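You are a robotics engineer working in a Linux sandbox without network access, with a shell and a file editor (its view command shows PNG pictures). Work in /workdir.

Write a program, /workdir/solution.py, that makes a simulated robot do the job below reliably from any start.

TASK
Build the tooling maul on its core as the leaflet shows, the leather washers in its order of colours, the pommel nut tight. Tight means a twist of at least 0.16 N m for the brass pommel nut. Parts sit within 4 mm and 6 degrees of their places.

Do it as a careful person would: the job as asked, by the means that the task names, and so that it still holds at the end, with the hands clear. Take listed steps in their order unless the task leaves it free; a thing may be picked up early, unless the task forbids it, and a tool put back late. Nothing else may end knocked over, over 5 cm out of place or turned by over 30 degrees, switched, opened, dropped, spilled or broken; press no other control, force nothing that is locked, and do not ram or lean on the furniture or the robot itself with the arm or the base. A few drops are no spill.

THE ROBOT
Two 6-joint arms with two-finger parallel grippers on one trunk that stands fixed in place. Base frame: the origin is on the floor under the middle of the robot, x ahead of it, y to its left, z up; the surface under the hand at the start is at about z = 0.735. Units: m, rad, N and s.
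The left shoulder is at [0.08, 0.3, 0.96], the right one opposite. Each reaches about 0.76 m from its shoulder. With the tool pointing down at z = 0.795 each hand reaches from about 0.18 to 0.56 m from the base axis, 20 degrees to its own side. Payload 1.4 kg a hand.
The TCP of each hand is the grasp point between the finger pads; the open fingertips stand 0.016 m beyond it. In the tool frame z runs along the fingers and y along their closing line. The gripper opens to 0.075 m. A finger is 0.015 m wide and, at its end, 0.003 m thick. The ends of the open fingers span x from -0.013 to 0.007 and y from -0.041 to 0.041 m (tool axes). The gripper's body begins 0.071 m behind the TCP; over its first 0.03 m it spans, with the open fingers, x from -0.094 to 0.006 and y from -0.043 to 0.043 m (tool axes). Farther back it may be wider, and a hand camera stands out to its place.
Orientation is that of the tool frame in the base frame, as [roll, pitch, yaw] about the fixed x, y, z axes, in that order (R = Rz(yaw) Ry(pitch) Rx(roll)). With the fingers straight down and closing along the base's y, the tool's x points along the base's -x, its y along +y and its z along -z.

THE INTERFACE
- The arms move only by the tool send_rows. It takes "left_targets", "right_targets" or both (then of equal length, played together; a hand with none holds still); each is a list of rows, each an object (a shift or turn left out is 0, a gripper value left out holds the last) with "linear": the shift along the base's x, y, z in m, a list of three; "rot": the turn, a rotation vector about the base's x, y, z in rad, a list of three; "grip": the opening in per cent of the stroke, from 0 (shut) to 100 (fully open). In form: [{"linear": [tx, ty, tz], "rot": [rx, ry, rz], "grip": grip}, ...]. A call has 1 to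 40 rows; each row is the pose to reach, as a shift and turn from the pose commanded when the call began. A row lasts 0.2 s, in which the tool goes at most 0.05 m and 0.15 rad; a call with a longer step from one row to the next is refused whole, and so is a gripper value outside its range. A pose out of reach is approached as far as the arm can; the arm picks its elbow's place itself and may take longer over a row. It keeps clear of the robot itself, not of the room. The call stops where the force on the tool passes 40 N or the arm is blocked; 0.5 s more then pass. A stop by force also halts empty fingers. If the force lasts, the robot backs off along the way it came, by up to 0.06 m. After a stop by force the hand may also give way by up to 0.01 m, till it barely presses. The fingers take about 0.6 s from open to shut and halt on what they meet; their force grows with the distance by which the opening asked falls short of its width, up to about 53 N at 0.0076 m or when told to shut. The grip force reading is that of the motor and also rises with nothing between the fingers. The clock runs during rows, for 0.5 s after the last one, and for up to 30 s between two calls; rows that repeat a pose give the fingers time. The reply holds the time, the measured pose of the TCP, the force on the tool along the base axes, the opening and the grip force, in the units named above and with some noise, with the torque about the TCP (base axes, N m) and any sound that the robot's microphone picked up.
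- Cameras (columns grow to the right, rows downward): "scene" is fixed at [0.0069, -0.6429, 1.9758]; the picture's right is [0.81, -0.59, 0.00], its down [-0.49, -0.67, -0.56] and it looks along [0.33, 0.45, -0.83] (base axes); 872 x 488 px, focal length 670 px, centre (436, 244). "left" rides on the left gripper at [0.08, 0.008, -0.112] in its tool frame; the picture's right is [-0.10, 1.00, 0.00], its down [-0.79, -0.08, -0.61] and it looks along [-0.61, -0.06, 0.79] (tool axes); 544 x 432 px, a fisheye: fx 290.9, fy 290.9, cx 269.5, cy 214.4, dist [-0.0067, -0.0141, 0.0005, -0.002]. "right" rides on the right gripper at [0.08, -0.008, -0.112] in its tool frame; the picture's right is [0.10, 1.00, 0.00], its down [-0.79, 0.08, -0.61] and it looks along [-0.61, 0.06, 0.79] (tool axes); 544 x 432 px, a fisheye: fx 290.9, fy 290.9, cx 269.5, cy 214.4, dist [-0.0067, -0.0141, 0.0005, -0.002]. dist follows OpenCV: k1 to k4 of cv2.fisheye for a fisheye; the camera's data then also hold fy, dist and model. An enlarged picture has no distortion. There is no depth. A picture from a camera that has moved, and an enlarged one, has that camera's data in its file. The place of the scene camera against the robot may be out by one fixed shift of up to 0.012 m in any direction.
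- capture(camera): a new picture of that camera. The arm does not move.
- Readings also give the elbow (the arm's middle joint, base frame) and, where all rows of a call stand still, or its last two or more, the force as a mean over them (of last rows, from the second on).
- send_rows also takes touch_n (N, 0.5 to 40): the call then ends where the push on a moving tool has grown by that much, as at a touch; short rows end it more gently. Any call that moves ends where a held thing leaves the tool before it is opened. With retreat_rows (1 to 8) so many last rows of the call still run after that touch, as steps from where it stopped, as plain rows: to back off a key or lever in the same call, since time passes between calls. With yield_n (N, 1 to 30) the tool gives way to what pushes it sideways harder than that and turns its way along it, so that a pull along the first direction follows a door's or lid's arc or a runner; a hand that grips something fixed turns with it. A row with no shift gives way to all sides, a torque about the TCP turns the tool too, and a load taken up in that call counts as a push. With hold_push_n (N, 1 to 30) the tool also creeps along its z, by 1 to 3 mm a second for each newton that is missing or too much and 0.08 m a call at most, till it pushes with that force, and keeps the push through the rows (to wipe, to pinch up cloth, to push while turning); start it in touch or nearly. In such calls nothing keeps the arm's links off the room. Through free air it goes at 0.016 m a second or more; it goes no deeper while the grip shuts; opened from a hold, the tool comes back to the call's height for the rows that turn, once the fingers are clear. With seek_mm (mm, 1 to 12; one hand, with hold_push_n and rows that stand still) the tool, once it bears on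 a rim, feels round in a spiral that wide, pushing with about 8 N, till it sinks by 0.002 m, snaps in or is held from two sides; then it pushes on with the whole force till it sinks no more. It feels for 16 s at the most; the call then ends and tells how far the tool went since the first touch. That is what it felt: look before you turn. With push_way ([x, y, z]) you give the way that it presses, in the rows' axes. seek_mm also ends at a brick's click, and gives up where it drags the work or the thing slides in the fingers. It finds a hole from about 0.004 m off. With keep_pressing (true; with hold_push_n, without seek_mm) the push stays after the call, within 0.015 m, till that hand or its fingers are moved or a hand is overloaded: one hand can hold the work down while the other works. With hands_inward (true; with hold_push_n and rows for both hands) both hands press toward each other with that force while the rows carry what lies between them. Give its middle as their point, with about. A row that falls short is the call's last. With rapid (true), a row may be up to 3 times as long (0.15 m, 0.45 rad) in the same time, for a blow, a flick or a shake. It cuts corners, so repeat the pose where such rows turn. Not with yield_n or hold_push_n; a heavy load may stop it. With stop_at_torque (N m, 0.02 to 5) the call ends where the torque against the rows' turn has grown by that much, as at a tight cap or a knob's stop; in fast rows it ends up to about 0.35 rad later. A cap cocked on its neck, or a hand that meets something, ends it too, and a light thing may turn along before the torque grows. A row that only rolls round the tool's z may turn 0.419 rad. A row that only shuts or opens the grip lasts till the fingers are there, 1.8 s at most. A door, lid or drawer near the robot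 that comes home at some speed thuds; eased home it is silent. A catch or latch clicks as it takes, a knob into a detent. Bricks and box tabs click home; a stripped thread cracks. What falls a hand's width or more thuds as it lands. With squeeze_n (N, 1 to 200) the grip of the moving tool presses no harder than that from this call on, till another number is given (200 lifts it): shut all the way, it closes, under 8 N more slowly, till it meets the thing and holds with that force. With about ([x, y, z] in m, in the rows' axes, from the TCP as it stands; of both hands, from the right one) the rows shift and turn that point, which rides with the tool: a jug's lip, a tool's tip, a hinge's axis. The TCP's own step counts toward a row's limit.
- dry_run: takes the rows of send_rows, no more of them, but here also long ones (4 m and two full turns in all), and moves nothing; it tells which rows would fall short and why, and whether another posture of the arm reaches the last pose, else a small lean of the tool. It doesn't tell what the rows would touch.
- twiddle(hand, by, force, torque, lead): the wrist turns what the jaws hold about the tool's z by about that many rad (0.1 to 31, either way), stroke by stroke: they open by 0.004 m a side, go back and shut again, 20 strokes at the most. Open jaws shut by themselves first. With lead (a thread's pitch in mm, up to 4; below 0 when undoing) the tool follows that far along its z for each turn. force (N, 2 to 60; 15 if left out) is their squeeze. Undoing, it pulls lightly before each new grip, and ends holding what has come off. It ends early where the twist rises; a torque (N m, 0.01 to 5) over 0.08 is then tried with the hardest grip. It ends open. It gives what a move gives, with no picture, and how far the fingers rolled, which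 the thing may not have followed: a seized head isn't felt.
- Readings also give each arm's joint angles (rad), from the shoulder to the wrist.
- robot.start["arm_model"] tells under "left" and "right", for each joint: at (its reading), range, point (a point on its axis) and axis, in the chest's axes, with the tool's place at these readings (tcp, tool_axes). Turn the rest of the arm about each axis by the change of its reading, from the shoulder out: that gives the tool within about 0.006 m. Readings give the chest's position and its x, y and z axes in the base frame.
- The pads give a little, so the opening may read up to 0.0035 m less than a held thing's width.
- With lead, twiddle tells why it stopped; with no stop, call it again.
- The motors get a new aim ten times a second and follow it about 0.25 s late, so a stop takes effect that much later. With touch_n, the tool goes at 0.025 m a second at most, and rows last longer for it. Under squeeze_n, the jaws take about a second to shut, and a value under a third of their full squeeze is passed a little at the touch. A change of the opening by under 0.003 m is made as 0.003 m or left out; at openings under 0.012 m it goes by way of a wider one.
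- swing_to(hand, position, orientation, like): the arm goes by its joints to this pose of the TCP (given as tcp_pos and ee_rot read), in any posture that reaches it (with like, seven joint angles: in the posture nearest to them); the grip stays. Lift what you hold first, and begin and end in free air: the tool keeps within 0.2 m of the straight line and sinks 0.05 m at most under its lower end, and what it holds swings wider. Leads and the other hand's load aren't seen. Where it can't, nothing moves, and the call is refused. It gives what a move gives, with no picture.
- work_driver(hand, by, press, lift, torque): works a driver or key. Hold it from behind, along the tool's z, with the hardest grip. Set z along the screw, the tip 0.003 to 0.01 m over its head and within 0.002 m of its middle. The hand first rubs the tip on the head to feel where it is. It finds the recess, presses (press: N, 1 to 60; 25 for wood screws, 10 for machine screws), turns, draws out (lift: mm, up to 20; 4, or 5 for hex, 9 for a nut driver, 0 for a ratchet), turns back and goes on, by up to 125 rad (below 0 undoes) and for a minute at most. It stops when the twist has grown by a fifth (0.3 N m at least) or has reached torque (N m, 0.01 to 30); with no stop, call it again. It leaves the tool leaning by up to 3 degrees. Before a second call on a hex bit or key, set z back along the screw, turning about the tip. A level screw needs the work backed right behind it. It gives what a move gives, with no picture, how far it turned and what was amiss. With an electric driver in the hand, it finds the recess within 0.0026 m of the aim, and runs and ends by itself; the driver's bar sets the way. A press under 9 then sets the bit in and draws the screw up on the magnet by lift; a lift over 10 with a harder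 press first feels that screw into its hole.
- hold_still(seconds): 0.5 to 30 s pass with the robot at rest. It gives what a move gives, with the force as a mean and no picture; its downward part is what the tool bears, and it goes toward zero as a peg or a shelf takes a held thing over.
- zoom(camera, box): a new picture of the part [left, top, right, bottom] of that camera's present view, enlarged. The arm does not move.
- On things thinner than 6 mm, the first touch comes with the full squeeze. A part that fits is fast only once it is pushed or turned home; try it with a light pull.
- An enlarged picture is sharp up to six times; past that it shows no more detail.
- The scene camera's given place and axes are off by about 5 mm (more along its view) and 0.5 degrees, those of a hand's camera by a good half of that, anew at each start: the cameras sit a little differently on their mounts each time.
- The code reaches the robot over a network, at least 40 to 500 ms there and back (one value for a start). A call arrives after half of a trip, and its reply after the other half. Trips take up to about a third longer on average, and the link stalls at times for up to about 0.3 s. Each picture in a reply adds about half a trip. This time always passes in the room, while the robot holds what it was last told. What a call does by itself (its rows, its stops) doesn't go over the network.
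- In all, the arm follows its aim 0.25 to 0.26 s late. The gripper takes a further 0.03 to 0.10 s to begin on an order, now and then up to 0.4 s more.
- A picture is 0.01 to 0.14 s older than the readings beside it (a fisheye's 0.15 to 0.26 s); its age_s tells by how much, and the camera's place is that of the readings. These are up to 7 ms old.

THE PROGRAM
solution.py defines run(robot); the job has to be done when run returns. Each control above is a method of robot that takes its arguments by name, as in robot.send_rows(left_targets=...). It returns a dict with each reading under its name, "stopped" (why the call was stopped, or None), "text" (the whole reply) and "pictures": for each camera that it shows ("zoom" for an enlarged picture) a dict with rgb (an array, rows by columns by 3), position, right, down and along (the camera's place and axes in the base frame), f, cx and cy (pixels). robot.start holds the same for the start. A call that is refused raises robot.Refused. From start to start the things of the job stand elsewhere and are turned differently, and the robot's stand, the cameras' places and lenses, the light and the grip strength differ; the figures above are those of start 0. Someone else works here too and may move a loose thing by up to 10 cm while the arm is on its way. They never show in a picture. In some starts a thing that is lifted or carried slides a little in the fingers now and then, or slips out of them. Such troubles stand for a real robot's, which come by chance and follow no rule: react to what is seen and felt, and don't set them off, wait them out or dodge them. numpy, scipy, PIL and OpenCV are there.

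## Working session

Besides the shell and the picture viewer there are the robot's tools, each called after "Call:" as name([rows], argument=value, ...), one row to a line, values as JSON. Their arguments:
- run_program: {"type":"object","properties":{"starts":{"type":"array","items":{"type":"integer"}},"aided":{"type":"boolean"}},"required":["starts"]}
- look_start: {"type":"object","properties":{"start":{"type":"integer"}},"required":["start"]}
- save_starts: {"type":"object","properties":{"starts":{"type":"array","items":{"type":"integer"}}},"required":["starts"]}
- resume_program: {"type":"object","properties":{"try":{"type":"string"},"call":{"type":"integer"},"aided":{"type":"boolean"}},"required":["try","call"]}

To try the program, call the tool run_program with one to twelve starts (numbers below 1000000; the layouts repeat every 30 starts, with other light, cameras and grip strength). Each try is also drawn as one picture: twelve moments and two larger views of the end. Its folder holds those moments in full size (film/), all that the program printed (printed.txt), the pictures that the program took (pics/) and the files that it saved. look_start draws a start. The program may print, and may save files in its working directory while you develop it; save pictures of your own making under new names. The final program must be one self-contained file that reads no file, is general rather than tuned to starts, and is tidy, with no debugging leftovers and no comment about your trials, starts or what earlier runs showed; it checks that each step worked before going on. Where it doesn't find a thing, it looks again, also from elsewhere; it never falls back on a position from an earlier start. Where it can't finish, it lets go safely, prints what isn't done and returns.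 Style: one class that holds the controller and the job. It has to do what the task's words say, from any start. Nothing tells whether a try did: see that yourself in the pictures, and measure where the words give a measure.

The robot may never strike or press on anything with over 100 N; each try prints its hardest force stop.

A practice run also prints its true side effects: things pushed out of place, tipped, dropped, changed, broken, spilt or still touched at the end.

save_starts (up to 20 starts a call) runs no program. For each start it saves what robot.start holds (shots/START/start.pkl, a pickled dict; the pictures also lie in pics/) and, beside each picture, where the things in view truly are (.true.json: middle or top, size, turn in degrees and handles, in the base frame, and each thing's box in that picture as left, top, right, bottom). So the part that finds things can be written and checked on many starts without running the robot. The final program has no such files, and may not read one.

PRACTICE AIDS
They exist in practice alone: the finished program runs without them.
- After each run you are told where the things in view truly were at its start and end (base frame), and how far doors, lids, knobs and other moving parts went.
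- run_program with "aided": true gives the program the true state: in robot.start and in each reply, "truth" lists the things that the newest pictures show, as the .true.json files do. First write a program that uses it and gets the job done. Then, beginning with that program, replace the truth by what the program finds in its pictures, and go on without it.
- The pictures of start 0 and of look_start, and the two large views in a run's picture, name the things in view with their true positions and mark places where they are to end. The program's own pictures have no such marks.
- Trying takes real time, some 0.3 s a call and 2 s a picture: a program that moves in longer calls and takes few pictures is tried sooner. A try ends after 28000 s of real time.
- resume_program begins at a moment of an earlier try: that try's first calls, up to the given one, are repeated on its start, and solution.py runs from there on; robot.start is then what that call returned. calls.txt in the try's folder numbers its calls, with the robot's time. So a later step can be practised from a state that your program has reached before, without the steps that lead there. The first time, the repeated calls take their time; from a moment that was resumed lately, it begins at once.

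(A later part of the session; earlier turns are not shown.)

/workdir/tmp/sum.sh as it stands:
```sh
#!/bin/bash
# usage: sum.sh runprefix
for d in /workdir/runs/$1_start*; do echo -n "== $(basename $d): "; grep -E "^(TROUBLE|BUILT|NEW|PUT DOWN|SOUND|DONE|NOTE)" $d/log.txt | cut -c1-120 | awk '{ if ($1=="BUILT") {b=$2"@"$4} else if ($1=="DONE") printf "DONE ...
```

Call:
run_program(starts=[30,31,32,33,35,38])

```text
start 30: the program ran to its end; ended at 1351 s after 956 calls; force stops 0; side effects: none; picture: runs/033_start30/film.png
truly, at the start (base frame, m): cream maul head middle [0.519, 0.17, 0.777], turned -71.0 degrees; brass guard middle [0.375, -0.313, 0.75], turned -64.0 degrees; black leather washer middle [0.547, 0.086, 0.748], turned 32.0 degrees; burgundy leather washer middle [0.481, -0.13, 0.748], turned 169.0 degrees; tan leather washer middle [0.553, 0.243, 0.748], turned -18.0 degrees; tan leather washer middle [0.314, -0.053, 0.744], turned -110.0 degrees; tan leather washer middle [0.626, 0.203, 0.748], turned 105.0 degrees; burgundy leather washer middle [0.532, -0.375, 0.748], turned 100.0 degrees; black leather washer middle [0.387, 0.121, 0.748], turned -137.0 degrees; tan leather washer middle [0.464, 0.304, 0.748], turned 76.0 degrees; tan leather washer middle [0.35, 0.23, 0.748], turned 76.0 degrees; black leather washer middle [0.626, -0.23, 0.748], turned -97.0 degrees; burgundy leather washer middle [0.374, -0.23, 0.748], turned 110.0 degrees; tan leather washer middle [0.611, 0.302, 0.748], turned -100.0 degrees; tan leather washer middle [0.583, -0.018, 0.748], turned -171.0 degrees; tan leather washer middle [0.32, 0.109, 0.746], turned 159.0 degrees
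truly, at the end (base frame, m): cream maul head middle [0.5, -0.043, 0.801], turned -102.0 degrees; brass guard middle [0.5, -0.043, 0.84], turned -28.0 degrees; black leather washer middle [0.499, -0.043, 0.897], turned 21.0 degrees; burgundy leather washer middle [0.5, -0.043, 0.961], turned 171.0 degrees; tan leather washer middle [0.499, -0.043, 0.874], turned -56.0 degrees; tan leather washer middle [0.5, -0.043, 0.913], turned -73.0 degrees; tan leather washer middle [0.5, -0.043, 0.881], turned 79.0 degrees; burgundy leather washer middle [0.499, -0.043, 0.929], turned 148.0 degrees; black leather washer middle [0.5, -0.043, 0.85], turned -149.0 degrees; tan leather washer middle [0.499, -0.043, 0.866], turned 11.0 degrees; tan leather washer middle [0.5, -0.043, 0.953], turned 28.0 degrees; black leather washer middle [0.5, -0.043, 0.921], turned -79.0 degrees; burgundy leather washer middle [0.499, -0.043, 0.858], turned 130.0 degrees; tan leather washer middle [0.499, -0.043, 0.905], turned -145.0 degrees; tan leather washer middle [0.499, -0.043, 0.945], turned -124.0 degrees; tan leather washer middle [0.5, -0.043, 0.937], turned 115.0 degrees

start 31: the program ran to its end; ended at 1112 s after 694 calls; force stops 0; side effects: maul ply4 is still touched; picture: runs/033_start31/film.png
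truly, at the start (base frame, m): cream maul head middle [0.61, 0.137, 0.777], turned -90.0 degrees; brass guard middle [0.661, -0.269, 0.75], turned -62.0 degrees; black leather washer middle [0.377, -0.088, 0.748], turned -87.0 degrees; burgundy leather washer middle [0.363, -0.004, 0.744], turned 65.0 degrees; tan leather washer middle [0.52, 0.345, 0.748], turned -105.0 degrees; tan leather washer middle [0.424, 0.045, 0.748], turned -51.0 degrees; tan leather washer middle [0.634, 0.258, 0.748], turned -173.0 degrees; burgundy leather washer middle [0.408, -0.323, 0.748], turned -36.0 degrees; black leather washer middle [0.425, 0.122, 0.748], turned 147.0 degrees; tan leather washer middle [0.622, -0.059, 0.748], turned -125.0 degrees; tan leather washer middle [0.577, 0.288, 0.748], turned 64.0 degrees; black leather washer middle [0.605, -0.349, 0.748], turned 179.0 degrees; burgundy leather washer middle [0.376, -0.159, 0.748], turned -4.0 degrees; tan leather washer middle [0.675, 0.158, 0.748], turned 58.0 degrees; tan leather washer middle [0.441, -0.047, 0.748], turned -167.0 degrees; tan leather washer middle [0.392, 0.305, 0.748], turned -167.0 degrees
truly, at the end (base frame, m): cream maul head middle [0.55, 0.007, 0.801], turned -104.0 degrees; brass guard middle [0.55, 0.007, 0.84], turned -33.0 degrees; black leather washer middle [0.551, 0.007, 0.85], turned -80.0 degrees; burgundy leather washer middle [0.363, -0.004, 0.744], turned 65.0 degrees; tan leather washer middle [0.55, 0.007, 0.905], turned -143.0 degrees; tan leather washer middle [0.55, 0.007, 0.874], turned -85.0 degrees; tan leather washer middle [0.51, 0.034, 1.031], turned 171.0 degrees; burgundy leather washer middle [0.55, 0.007, 0.858], turned 9.0 degrees; black leather washer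 middle [0.55, 0.007, 0.897], turned 142.0 degrees; tan leather washer middle [0.622, -0.059, 0.748], turned -125.0 degrees; tan leather washer middle [0.55, 0.007, 0.913], turned 39.0 degrees; black leather washer middle [0.605, -0.349, 0.748], turned 179.0 degrees; burgundy leather washer middle [0.55, 0.007, 0.889], turned 9.0 degrees; tan leather washer middle [0.675, 0.158, 0.748], turned 58.0 degrees; tan leather washer middle [0.55, 0.007, 0.881], turned -170.0 degrees; tan leather washer middle [0.55, 0.007, 0.866], turned 171.0 degrees
FAILED 13 <run_path>.Trouble: found no place to put the tan down

start 32: the program ran to its end; ended at 1550 s after 1012 calls; force stops 1, the hardest at 40 N; side effects: none; picture: runs/033_start32/film.png
truly, at the start (base frame, m): cream maul head middle [0.513, 0.428, 0.777], turned -59.0 degrees; brass guard middle [0.558, -0.082, 0.75], turned -172.0 degrees; black leather washer middle [0.656, 0.067, 0.748], turned 100.0 degrees; burgundy leather washer middle [0.372, 0.052, 0.747], turned -130.0 degrees; tan leather washer middle [0.391, 0.424, 0.748], turned 71.0 degrees; tan leather washer middle [0.381, 0.199, 0.748], turned 26.0 degrees; tan leather washer middle [0.621, 0.439, 0.748], turned 173.0 degrees; burgundy leather washer middle [0.395, -0.163, 0.748], turned -157.0 degrees; black leather washer middle [0.368, 0.307, 0.745], turned 17.0 degrees; tan leather washer middle [0.639, 0.347, 0.748], turned -178.0 degrees; tan leather washer middle [0.69, 0.136, 0.748], turned -57.0 degrees; black leather washer middle [0.582, 0.171, 0.748], turned 180.0 degrees; burgundy leather washer middle [0.463, -0.148, 0.748], turned -95.0 degrees; tan leather washer middle [0.538, 0.34, 0.748],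 turned 142.0 degrees; tan leather washer middle [0.47, -0.004, 0.748], turned 122.0 degrees; tan leather washer middle [0.69, 0.341, 0.748], turned 3.0 degrees
truly, at the end (base frame, m): cream maul head middle [0.55, 0.107, 0.801], turned -95.0 degrees; brass guard middle [0.55, 0.107, 0.84], turned -153.0 degrees; black leather washer middle [0.55, 0.107, 0.897], turned 103.0 degrees; burgundy leather washer middle [0.55, 0.107, 0.929], turned -87.0 degrees; tan leather washer middle [0.55, 0.107, 0.874], turned 31.0 degrees; tan leather washer middle [0.55, 0.107, 0.866], turned 24.0 degrees; tan leather washer middle [0.55, 0.107, 0.937], turned 138.0 degrees; burgundy leather washer middle [0.55, 0.107, 0.961], turned -161.0 degrees; black leather washer middle [0.55, 0.107, 0.921], turned -25.0 degrees; tan leather washer middle [0.55, 0.107, 0.913], turned 157.0 degrees; tan leather washer middle [0.55, 0.107, 0.953], turned -52.0 degrees; black leather washer middle [0.55, 0.107, 0.969], turned -112.0 degrees; burgundy leather washer middle [0.55, 0.107, 0.889], turned -96.0 degrees; tan leather washer middle [0.549, 0.107, 0.881], turned 127.0 degrees; tan leather washer middle [0.55, 0.107, 0.905], turned 148.0 degrees; tan leather washer middle [0.55, 0.107, 0.945], turned -19.0 degrees

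start 33: the program ran to its end; ended at 1667 s after 929 calls; force stops 0; side effects: none; picture: runs/033_start33/film.png
truly, at the start (base frame, m): cream maul head middle [0.311, 0.259, 0.774], turned -132.0 degrees; brass guard middle [0.617, 0.083, 0.75], turned 101.0 degrees; black leather washer middle [0.361, 0.078, 0.748], turned 72.0 degrees; burgundy leather washer middle [0.356, -0.211, 0.748], turned 83.0 degrees; tan leather washer middle [0.622, 0.146, 0.748], turned -96.0 degrees; tan leather washer middle [0.426, -0.007, 0.748], turned 5.0 degrees; tan leather washer middle [0.559, 0.389, 0.748], turned 50.0 degrees; burgundy leather washer middle [0.598, -0.11, 0.748], turned -62.0 degrees; black leather washer middle [0.349, 0.159, 0.748], turned 32.0 degrees; tan leather washer middle [0.488, 0.16, 0.748], turned 39.0 degrees; tan leather washer middle [0.342, 0.344, 0.748], turned -74.0 degrees; black leather washer middle [0.376, -0.063, 0.748], turned -17.0 degrees; burgundy leather washer middle [0.521, -0.029, 0.748], turned 50.0 degrees; tan leather washer middle [0.628, 0.243, 0.748], turned -24.0 degrees; tan leather washer middle [0.439, -0.296, 0.748], turned -67.0 degrees; tan leather washer middle [0.439, 0.396, 0.748], turned 167.0 degrees
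truly, at the end (base frame, m): cream maul head middle [0.501, 0.057, 0.801], turned -167.0 degrees; brass guard middle [0.5, 0.057, 0.84], turned 108.0 degrees; black leather washer middle [0.5, 0.057, 0.897], turned 86.0 degrees; burgundy leather washer middle [0.5, 0.057, 0.858], turned 108.0 degrees; tan leather washer middle [0.501, 0.057, 0.953], turned -94.0 degrees; tan leather washer middle [0.5, 0.057, 0.905], turned 18.0 degrees; tan leather washer middle [0.501, 0.057, 0.913], turned 12.0 degrees; burgundy leather washer middle [0.5, 0.057, 0.889], turned -40.0 degrees; black leather washer middle [0.501, 0.057, 0.85], turned 38.0 degrees; tan leather washer middle [0.501, 0.057, 0.881], turned 42.0 degrees; tan leather washer middle [0.501, 0.057, 0.874], turned -140.0 degrees; black leather washer middle [0.5, 0.057, 0.969], turned -14.0 degrees; burgundy leather washer middle [0.501, 0.057, 0.929], turned 51.0 degrees; tan leather washer middle [0.501, 0.057, 0.945], turned -49.0 degrees; tan leather washer middle [0.5, 0.057, 0.937], turned -29.0 degrees; tan leather washer middle [0.5, 0.057, 0.866], turned 131.0 degrees

start 35: the program ran to its end; ended at 930 s after 666 calls; force stops 0; side effects: none; picture: runs/033_start35/film.png
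truly, at the start (base frame, m): cream maul head middle [0.624, 0.11, 0.777], turned -61.0 degrees; brass guard middle [0.465, -0.208, 0.75], turned 38.0 degrees; black leather washer middle [0.647, 0.26, 0.748], turned 103.0 degrees; burgundy leather washer middle [0.606, -0.252, 0.748], turned 34.0 degrees; tan leather washer middle [0.389, 0.073, 0.748], turned -151.0 degrees; tan leather washer middle [0.383, -0.386, 0.748], turned 52.0 degrees; tan leather washer middle [0.572, -0.051, 0.748], turned 76.0 degrees; burgundy leather washer middle [0.418, -0.097, 0.748], turned 97.0 degrees; black leather washer middle [0.338, -0.014, 0.748], turned -50.0 degrees; tan leather washer middle [0.422, 0.196, 0.748], turned -170.0 degrees; tan leather washer middle [0.575, 0.326, 0.748], turned -68.0 degrees; black leather washer middle [0.501, -0.28, 0.748], turned 89.0 degrees; burgundy leather washer middle [0.515, -0.129, 0.748], turned 38.0 degrees; tan leather washer middle [0.444, 0.301, 0.748], turned 8.0 degrees; tan leather washer middle [0.644, -0.124, 0.748], turned -113.0 degrees; tan leather washer middle [0.5, 0.28, 0.748], turned 26.0 degrees
truly, at the end (base frame, m): cream maul head middle [0.5, -0.043, 0.801], turned -81.0 degrees; brass guard middle [0.5, -0.043, 0.84], turned 66.0 degrees; black leather washer middle [0.647, 0.26, 0.748], turned 103.0 degrees; burgundy leather washer middle [0.5, -0.043, 0.929], turned 53.0 degrees; tan leather washer middle [0.5, -0.043, 0.881], turned -150.0 degrees; tan leather washer middle [0.5, -0.043, 0.866], turned 98.0 degrees; tan leather washer middle [0.572, -0.051, 0.748], turned 76.0 degrees; burgundy leather washer middle [0.5, -0.043, 0.858], turned 101.0 degrees; black leather washer middle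 [0.5, -0.043, 0.897], turned -66.0 degrees; tan leather washer middle [0.5, -0.043, 0.874], turned 165.0 degrees; tan leather washer middle [0.5, -0.043, 0.937], turned -151.0 degrees; black leather washer middle [0.5, -0.043, 0.921], turned 98.0 degrees; burgundy leather washer middle [0.515, -0.129, 0.748], turned 38.0 degrees; tan leather washer middle [0.5, -0.043, 0.905], turned -40.0 degrees; tan leather washer middle [0.644, -0.124, 0.748], turned -113.0 degrees; tan leather washer middle [0.5, -0.043, 0.913], turned -15.0 degrees
FAILED 14 <run_path>.Trouble: cannot get at the tan

start 38: the program ran to its end; ended at 1503 s after 966 calls; force stops 0; side effects: none; picture: runs/033_start38/film.png
truly, at the start (base frame, m): cream maul head middle [0.631, 0.034, 0.777], turned -118.0 degrees; brass guard middle [0.57, -0.124, 0.75], turned -175.0 degrees; black leather washer middle [0.423, 0.208, 0.748], turned 119.0 degrees; burgundy leather washer middle [0.33, -0.215, 0.748], turned 90.0 degrees; tan leather washer middle [0.326, 0.309, 0.748], turned 48.0 degrees; tan leather washer middle [0.388, -0.042, 0.748], turned -136.0 degrees; tan leather washer middle [0.577, 0.417, 0.748], turned 75.0 degrees; burgundy leather washer middle [0.635, -0.096, 0.748], turned -118.0 degrees; black leather washer middle [0.416, 0.412, 0.748], turned 48.0 degrees; tan leather washer middle [0.537, 0.238, 0.748], turned -171.0 degrees; tan leather washer middle [0.635, 0.129, 0.748], turned 121.0 degrees; black leather washer middle [0.478, -0.238, 0.748], turned -14.0 degrees; burgundy leather washer middle [0.548, -0.245, 0.748], turned -139.0 degrees; tan leather washer middle [0.494, 0.299, 0.748], turned -149.0 degrees; tan leather washer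 middle [0.461, -0.089, 0.748], turned -130.0 degrees; tan leather washer middle [0.507, 0.418, 0.748], turned -158.0 degrees
truly, at the end (base frame, m): cream maul head middle [0.5, 0.057, 0.801], turned -95.0 degrees; brass guard middle [0.5, 0.057, 0.84], turned -153.0 degrees; black leather washer middle [0.5, 0.057, 0.897], turned 104.0 degrees; burgundy leather washer middle [0.5, 0.057, 0.858], turned 94.0 degrees; tan leather washer middle [0.5, 0.057, 0.937], turned -20.0 degrees; tan leather washer middle [0.5, 0.057, 0.866], turned -132.0 degrees; tan leather washer middle [0.5, 0.057, 0.953], turned -7.0 degrees; burgundy leather washer middle [0.5, 0.057, 0.929], turned -97.0 degrees; black leather washer middle [0.5, 0.057, 0.969], turned -6.0 degrees; tan leather washer middle [0.5, 0.057, 0.905], turned 176.0 degrees; tan leather washer middle [0.5, 0.057, 0.913], turned 111.0 degrees; black leather washer middle [0.5, 0.057, 0.921], turned 19.0 degrees; burgundy leather washer middle [0.5, 0.057, 0.889], turned -103.0 degrees; tan leather washer middle [0.5, 0.057, 0.881], turned 175.0 degrees; tan leather washer middle [0.5, 0.057, 0.874], turned -126.0 degrees; tan leather washer middle [0.5, 0.057, 0.945], turned 140.0 degrees
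```

```bash
cd /workdir; tmp/sum.sh 033
```

```text
== 033_start30: 
  [after 4@358] TROUBLE lost sight of the tan 
  [after 4@358] TROUBLE the tan is no longer where it was 
  [after 15@692] NEW tan [0.4199 0.2771 0.7476] 
  [after 18@801] NOTE pull 0.0027 DONE@956 last 19@955
== 033_start31: 
  [after 3@332] PUT DOWN [ 0.4864 -0.1123  0.7477] 
  [after 13@636] TROUBLE could not line the tan up with the core 
  [after 13@636] TROUBLE found no place to put the tan down 
  [after 13@636] TROUBLE found no place to put the tan down 
  [after 13@636] TROUBLE found no place to put the tan down 
  [after 13@636] TROUBLE found no place to put the tan down 
  [after 13@636] TROUBLE found no place to put the tan down 
  [after 13@636] TROUBLE found no place to put the tan down 
  [after 13@636] TROUBLE found no place to put the tan down  last 13@636
== 033_start32: 
  [after 7@431] TROUBLE the right arm was stopped: stopped in row 7 (right hand): the force on the tool passed its limit at 40 N (the re 
  [after 7@431] SOUND 724, 0.824, 0.0, 0.815, 0.478, 1.614, 0.072] 
  [after 7@431] NOTE not seen on stack 
  [after 7@431] TROUBLE the burgundy is not on the stack 
  [after 8@489] TROUBLE the core is not where it was 
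  [after 8@489] PUT DOWN [ 0.5472 -0.0533  0.7477] 
  [after 16@757] NEW burgundy [0.484  0.0765 0.7476] 
  [after 18@849] NOTE pull 0.0016 DONE@1012 last 19@1011
== 033_start33: DONE@929 last 19@928
== 033_start35: 
  [after 13@617] TROUBLE the tan is no longer where it was 
  [after 14@651] TROUBLE cannot get at the tan 
  [after 14@651] TROUBLE cannot get at the tan 
  [after 14@651] TROUBLE cannot get at the tan 
  [after 14@651] TROUBLE cannot get at the tan 
  [after 14@651] TROUBLE cannot get at the tan 
  [after 14@651] TROUBLE cannot get at the tan 
  [after 14@651] TROUBLE cannot get at the tan 
  [after 14@651] TROUBLE cannot get at the tan  last 14@651
== 033_start38: 
  [after ] TROUBLE the head is no longer where it was 
  [after ] NEW head [ 0.5798 -0.0179  0.7761] 
  [after 18@786] TROUBLE the left arm was stopped: stopped in row 6 (left hand): the held thing left the tool; the commanded pose is now  
  [after 18@786] NEW nut [0.3552 0.2273 0.7573] DONE@966 last 19@965
```

```bash
cd /workdir && wc -l src/* && cat build.sh && cat tmp/sum.sh tmp/ed.py
```

```text
   82 src/a_head.py
  246 src/b_geometry.py
  208 src/c_vision.py
  181 src/d_arms.py
  202 src/e_find.py
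  152 src/f_pick.py
  180 src/g_core.py
   58 src/h_main.py
 1309 total
#!/bin/bash
cd /workdir; cat src/*.py > solution.py
if [ -n "$1" ]; then cat dev/tail_common.py dev/$1.py >> solution.py; fi
python3 -m py_compile solution.py
#!/bin/bash
# usage: sum.sh runprefix
for d in /workdir/runs/$1_start*; do echo -n "== $(basename $d): "; grep -E "^(TROUBLE|BUILT|NEW|PUT DOWN|SOUND|DONE|NOTE)" $d/log.txt | cut -c1-120 | awk '{ if ($1=="BUILT") {b=$2"@"$4} else if ($1=="DONE") printf "DONE@%s", $2; else printf "\n  [after %s] %s ", b,$0 } END {print " last " b}'; done
def sub(path,a,b):
    s=open('/workdir/src/'+path).read(); assert s.count(a)==1,(path,a,s.count(a)); open('/workdir/src/'+path,'w').write(s.replace(a,b))
def cut(path,a,b,new):
    s=open('/workdir/src/'+path).read(); i=s.index(a); j=s.index(b,i) if b else len(s); open('/workdir/src/'+path,'w').write(s[:i]+new+s[j:])
A,B,C,D,E,F,G,H='a_head.py b_geometry.py c_vision.py d_arms.py e_find.py f_pick.py g_core.py h_main.py'.split()
```

```bash
cd /workdir && cat src/a_head.py src/b_geometry.py
```

```text
"""Builds the tooling maul on its core: head, guard, leather washers and the pommel nut.

Poses are 4 x 4 frames in the base frame. The arms' readings are off by unknown joint offsets,
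which the program works out from the parts that lie flat on the mat; all else uses the poses
so corrected. Parts are found by laying their outlines on the edges in enlarged pictures.
"""
from types import SimpleNamespace as Rec

import cv2
import numpy as np
from scipy.optimize import least_squares
from scipy.sparse.csgraph import dijkstra
from scipy.spatial.transform import Rotation

UP = np.array([0.0, 0.0, 1.0])
TABLE_Z = 0.735
MAT_Z = TABLE_Z + 0.009
JOINTS = [0, 1, 3, 4, 5, 6]
STROKE = 0.075
HOVER = 0.065
HAND_LENGTH = 0.19

HALF_HANDLE = ["black", "burgundy", "tan", "tan", "tan", "burgundy", "black", "tan"]
LEAFLET = ["head", "guard", *HALF_HANDLE, *HALF_HANDLE[::-1], "nut"]
LEATHERS = ("black", "burgundy", "tan")

# log R/G and log G/B of each part's top
COLOURS = {"black": (0.08, 0.11), "burgundy": (0.63, 0.13), "tan": (0.38, 0.75),
           "guard": (0.22, 0.75), "nut": (0.27, 0.82), "head": (0.1, 0.18), "stand": (0.1, 0.12)}


def shape(profile, creases=(), rings=()):
    """A turned part, from (radius, height over its middle) pairs in mm.

    Creases are those corners of the profile that show as edges, rings the edges on its top."""
    profile = np.array(profile) * 1e-3
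    return Rec(profile=profile, creases=creases, rings=np.reshape(rings, (-1, 2)) * 1e-3,
               radius=profile[:, 0].max(), foot=-profile[0, 1], top=profile[-1, 1], reach=np.hypot(*profile.T).max())


SHAPES = {
    "washer": shape([(16.15, -4), (16.75, -3.4), (16.75, 3.4), (16.15, 4)], [2, 3], [(6.43, 3.4)]),
    "guard": shape([(23, -6), (24, -5), (24, 1.9), (16.8, 6)], [2, 3], [(6.47, 5.6)]),
    "head": shape([(25.5, -33), (27.5, -31), (27.5, 31), (25.5, 33)], [1, 2, 3], [(6.4, 32.6)]),
    "nut": shape([(16.7, -11.6), (17.7, -10.9), (18.05, -9.2), (18.05, 1.9), (17.7, 3.8), (17, 4.6), (13.1, 9), (10.6, 10.1),
                  (5.8, 11), (1, 11.7)], [4]),
    "stand": shape([(51.5, -9.7), (51.5, 8.7), (50.5, 9.7)], rings=[(25, 14.4)]),
}
FLANGE_TOP = 0.0241
CORE_TOP = 0.2455
PITCH = 0.0015
NUT_MOUTH = 0.005  # how far the nut goes over the tip before its thread takes
CORE_RADII = np.array([(-19, 6), (-16, 4.8), (-2, 4.8), (0, 3.8)]).T * 1e-3  # by height from the tip
SAG = 0.0027  # how much farther out and higher the core seems to an arm that reaches for it

# The outer edge of a finger as its hand's camera sees it: x, distance from the pad, z.
FINGER_EDGE = np.array([(6, 0.3, 16.5), (6, 2.2, 16.4), (6, 3.2, 14.8), (6, 7.5, -10.5), (6, 16.3, -32.4)]) * 1e-3

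# Balls that fill a finger (x, distance from the pad, z, radius) and the rest of a hand (x, y, z, radius).
FINGER_BALLS = np.array([(3.5, 1.5, 14, 2.2), (-1.5, 1.5, 14, 2.2), (-1, 2, 4, 6.5), (-3, 4, -12, 10), (-16, 2, -8, 8),
                         (-7, 8, -30, 14), (-32, 4, -26, 11), (-10, 12, -54, 17), (-48, 7, -48, 17),
                         (-72, 8, -57, 14), (-90, 8, -60, 12)]) * 1e-3
HAND_BALLS = np.array([*((x, y, -86, 20) for x in (-76, -44, -12) for y in (-25, 0, 25)), (-44, 0, -125, 36),
                       (-44, 0, -170, 36), (5, 0, -118, 9), (30, 0, -118, 9), (55, 0, -118, 9), (87, 0, -119, 19)]) * 1e-3

# Per kind of part: the point of the pads (x, z) that goes on its axis, and that point's height over its foot;
# the tool's best tilt, the squeeze (N), the opening for taking it, and how far back the hand stands to see it whole.
GRIPS = {"washer": Rec(pad=(0.0035, 0.014), height=0.0057, tilt=0.78, squeeze=20, opening=0.0475, back=0),
         "guard": Rec(pad=(0.0035, 0.014), height=0.0057, tilt=0.78, squeeze=35, opening=0.062, back=0),
         "nut": Rec(pad=(0.002, 0.011), height=0.009, tilt=0.85, squeeze=40, opening=0.05, back=0.01),
         "head": Rec(pad=(-0.002, 0.005), height=0.05, tilt=1.1, squeeze=45, opening=0.075, back=0.05)}
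TURNING_GRIP = Rec(pad=(0, 0.008), height=0.0095, squeeze=20, opening=0.05)
TWIST = 0.28  # N m; well over the 0.16 that is asked, as the reading holds the joints' friction too

# What to look for in a wide picture: the shapes, the height and radii of their rims, and how many at most.
CLUES = [(("guard",), 0.009, (0.0065, 0.017, 0.024), 1), (("guard", "washer", "nut"), 0.007, (0.0065, 0.017), 14),
         (("guard", "washer", "nut"), 0.012, (0.018,), 2), (("head",), 0.066, (0.0065, 0.026), 2), (("stand",), 0.022, (0.025, 0.05), 1)]

# Poses of the left hand for looking over the mat (x, y, z, yaw, tilt); the right hand mirrors them.
LOOKOUTS = [(0.33, 0.3, 0.93, 0.0, 0.2), (0.33, 0.25, 0.93, -1.0, 0.2), (0.33, 0.3, 0.87, -0.4, 0.55),
            (0.5, 0.3, 0.9, -0.5, 0.25), (0.38, 0.14, 0.98, -0.6, 0.3), (0.45, 0.36, 0.88, 0.4, 0.3)]


def unit(v):
    return v / np.linalg.norm(v, axis=-1, keepdims=True)


def length(v):
    return np.linalg.norm(v, axis=-1)


def angle(a, b):
    return np.arccos(np.clip((unit(a) * unit(b)).sum(-1), -1, 1))


def turn(vector):
    return Rotation.from_rotvec(vector).as_matrix()


def rotvec(R):
    return Rotation.from_matrix(R).as_rotvec()


def frame(R=np.eye(3), p=(0, 0, 0)):
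    T = np.zeros((*np.broadcast_shapes(np.shape(R)[:-2], np.shape(p)[:-1]), 4, 4))
    T[..., :3, :3], T[..., :3, 3], T[..., 3, 3] = R, p, 1
    return T


def apply(T, p):
    return (T[..., :3, :3] @ np.asarray(p)[..., None])[..., 0] + T[..., :3, 3]


def inverse(T):
    return np.linalg.inv(T)


def shifted(T, by):
    return frame(p=by) @ T


def above(tool, height):
    """The tool raised by this much, square to the fingers' closing line."""
    across = tool[..., :3, 1]
    return shifted(tool, height * unit(UP - across * across[..., 2:]))


def moved(T, shift, spin):
    return frame(turn(spin) @ T[:3, :3], T[:3, 3] + shift)


def difference(A, B):
    """The shift and the turn that take frame B to frame A."""
    return A[..., :3, 3] - B[..., :3, 3], rotvec(A[..., :3, :3] @ B[..., :3, :3].swapaxes(-1, -2))


def between(A, B, step):
    """Frames from A (left out) to B, at most step metres and 3.3 step radians apart."""
    shift, spin = difference(B, A)
    n = int(max(length(shift), length(spin) / 3.3) / step) + 1
    share = np.arange(1, n + 1)[:, None] / n
    return moved(A, share * shift, share * spin)


def thinned(poses, step):
    """Some of a row of frames, the last among them, about step metres or 3.3 step radians apart."""
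    shift, spin = difference(poses[1:], poses[:-1])
    way = np.r_[0, np.cumsum(np.maximum(length(shift), length(spin) / 3.3))]
    kept = [len(poses) - 1]
    while kept[-1] > 0:
        kept.append(min(np.searchsorted(way, way[kept[-1]] - step), kept[-1] - 1))
    return poses[kept[::-1]]


def seat(centre, axis, yaw):
    """The frame of a turned part, z along its axis and x roughly along the heading yaw."""
    lean = np.cross(UP, axis)
    lean = lean / (length(lean) + 1e-12) * angle(UP, axis)
    return frame(turn(lean) @ turn(np.multiply.outer(yaw, UP)), centre)


def pointing(tilt):
    """The tool's axes with the fingers down, leant forward along x by tilt."""
    return turn(np.multiply.outer(np.pi - tilt, [0, 1, 0]))


def circle(centre, axis, radius, n):
    t = np.linspace(0, 2 * np.pi, n, endpoint=False)
    return apply(seat(centre, axis, t), [radius, 0, 0])


def leanings(most):
    """Directions about 0.3 rad apart, up to this far from the vertical."""
    rings = [circle(np.cos(t) * UP, UP, np.sin(t), int(20 * np.sin(t)) + 1) for t in np.arange(0, most + 0.01, 0.26)]
    return np.vstack(rings)


def chain(arm, q):
    """For rows of joint angles: the tool's frames, and the joints' points and axes."""
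    T, points, axes = frame(p=np.zeros((len(q), 3))), [], []
    for point, axis, by in zip(arm.points, arm.axes, (q - arm.at).T):
        points.append(apply(T, point))
        axes.append(T[:, :3, :3] @ axis)
        R = turn(np.outer(by, axis))
        T = T @ frame(R, point - R @ point)
    return T @ arm.tool, np.stack(points, 1), np.stack(axes, 1)


def posture(arm, poses):
    """The joint readings at these true poses, and whether each pose is within reach."""
    low, high = (arm.limits + [0.04, -0.04]).T
    poses = shifted(poses, -base_shift(arm, arm.offsets))
    q = np.tile(arm.at, (len(poses), 1))
    q[:, 0] = -bearing(arm, poses[:, :3, 3])
    for _ in range(40):
        T, points, axes = chain(arm, q + arm.offsets[:6])
        shift, spin = difference(poses, T)
        error = np.c_[shift, 0.2 * spin]
        if length(error).max() < 1e-5:
            break
        J = np.concatenate([np.cross(axes, T[:, None, :3, 3] - points), 0.2 * axes], axis=2)
        step = np.linalg.solve(J @ J.swapaxes(1, 2) + 1e-4 * np.eye(6), J @ error[..., None])[..., 0]
        q = np.clip(q + step / np.maximum(np.abs(step).max(1, keepdims=True) / 0.4, 1), low, high)
    return q, length(error) < 3e-4


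def bearing(arm, p):
    out = p - arm.points[0]
    return np.arctan2(out[..., 1], out[..., 0])


def base_shift(arm, offsets):
    """An arm's offsets are those of its six joints, and that of the tool's place in the starting posture."""
    return offsets[6:] + arm.tool[:3, 3] - chain(arm, arm.at[None] + offsets[:6])[0][0, :3, 3]


def correction(arm, q, offsets):
    """What takes a frame as it is read at these joint angles to where it truly is."""
    rows = np.atleast_2d(q)
    true = shifted(chain(arm, rows + offsets[:6])[0], base_shift(arm, offsets))
    return (true @ inverse(chain(arm, rows)[0])).reshape(*np.shape(q)[:-1], 4, 4)


def tool_poses(arm, q):
    """Where the tool truly is at rows of joint readings."""
    return shifted(chain(arm, q + arm.offsets[:6])[0], base_shift(arm, arm.offsets))


def arm_balls(arm, q, opening):
    """For rows of joint readings, the centres of balls that fill the arm and what it holds; and their radii."""
    finger = FINGER_BALLS + [0, opening / 2, 0, 0]
    balls = [finger, finger * [1, -1, 1, 1], HAND_BALLS]
    if arm.load:
        balls.append([*inverse(arm.load.hold)[:3, 3], arm.load.form.reach])
    balls = np.vstack(balls)
    tools, joints, axes = chain(arm, q + arm.offsets[:6])
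    forearm = np.linspace(joints[:, 2], joints[:, 3], 8, axis=1)
    motor = joints[:, 4:5] + 0.03 * axes[:, 4:5]
    centres = np.concatenate([apply(tools[:, None], balls[:, :3]), forearm, motor], axis=1)
    return centres + base_shift(arm, arm.offsets), np.r_[balls[:, 3], [0.042] * 9]


def joint_line(a, b):
    return np.linspace(a, b, int(np.abs(b - a).max() / 0.03) + 2)


def shortest_way(stops, free):
    """The shortest row of stops from the first to the second, with each leg free, or None."""
    legs = length(stops[:, None] - stops) + 0.1
    tested = np.zeros(legs.shape, bool)
    while True:
        costs, before = dijkstra(legs, indices=1, return_predecessors=True)
        if np.isinf(costs[0]):
            return None
        way = [0]
        while way[-1] != 1:
            way.append(before[way[-1]])
        for i, j in zip(way, way[1:]):
            if not tested[i, j] and not free(stops[i], stops[j]):
                legs[i, j] = legs[j, i] = np.inf
                break
            tested[i, j] = True
        else:
            return stops[way]


def planned_hold(form, grip, tilts):
    """The tool's frames in the frame of a part that it holds at these tilts."""
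    R = pointing(tilts)
    return frame(R, UP * (grip.height - form.foot) - R @ [grip.pad[0], 0, grip.pad[1]])


def heading(tool):
    """The yaw in which the tool faces, square to the fingers' closing line."""
    return np.arctan2(-tool[..., 0, 1], tool[..., 1, 1])


def backed(tool, by):
    """The tool drawn back level by this much."""
    yaw = heading(tool)
    return shifted(tool, -by * np.stack([np.cos(yaw), np.sin(yaw), 0 * yaw], -1))


def grasp_pose(plan):
    return seat(plan.part.centre, plan.part.axis, plan.yaw) @ plan.hold


def hover_pose(plan):
    """Where the hand stands to see a part before it goes down to it."""
    return backed(above(grasp_pose(plan), HOVER), GRIPS[plan.part.kind].back)


def pressing(tool, by):
    """An aim that makes the soft wrist bear down on what holds the tool in this pose, without pushing it away."""
    return tool @ frame(turn([0, by / HAND_LENGTH, 0]), [by, 0, 0])


def arc(hold, centres, yaws):
    """The tool's poses that take an upright part from one centre and yaw to another."""
    n = int(abs(yaws[1] - yaws[0]) / 0.12) + 2
    return seat(np.linspace(*centres, n), UP, np.linspace(*yaws, n))[1:] @ hold


def sweep(arm, centre, hold):
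    """The first and last yaw between which the arm can turn an upright part clockwise."""
    yaws = bearing(arm, centre) + np.radians(np.arange(-70, 71, 5))
    reachable = np.r_[False, posture(arm, seat(centre, UP, yaws) @ hold)[1], False]
    middle = len(reachable) // 2
    ahead, behind = (max(np.argmin(side) - 2, 0) for side in (reachable[middle:], reachable[middle::-1]))
    return yaws[middle - 1 + ahead], yaws[middle - 1 - behind]


def hold_of(part, tool):
    """The tool's frame in that frame of a part whose y lies along the fingers' closing line."""
    hold = inverse(seat(part.centre, part.axis, 0.0)) @ tool
    return frame(turn(UP * -heading(hold))) @ hold


def swung(part, tool):
    """The centres and axes that a held part may have after swinging round the fingers' closing line."""
    return [(part.centre, turn(by * tool[:3, 1]) @ part.axis) for by in (-0.15, 0.15, -0.3, 0.3, -0.5, 0.5)]


def distance_outside(*overs):
    """The distance from a box or post, given by how far a point lies beyond each of its faces."""
    overs = np.stack(np.broadcast_arrays(*overs), -1)
    return length(np.maximum(overs, 0)) + np.minimum(overs.max(-1), 0)
```

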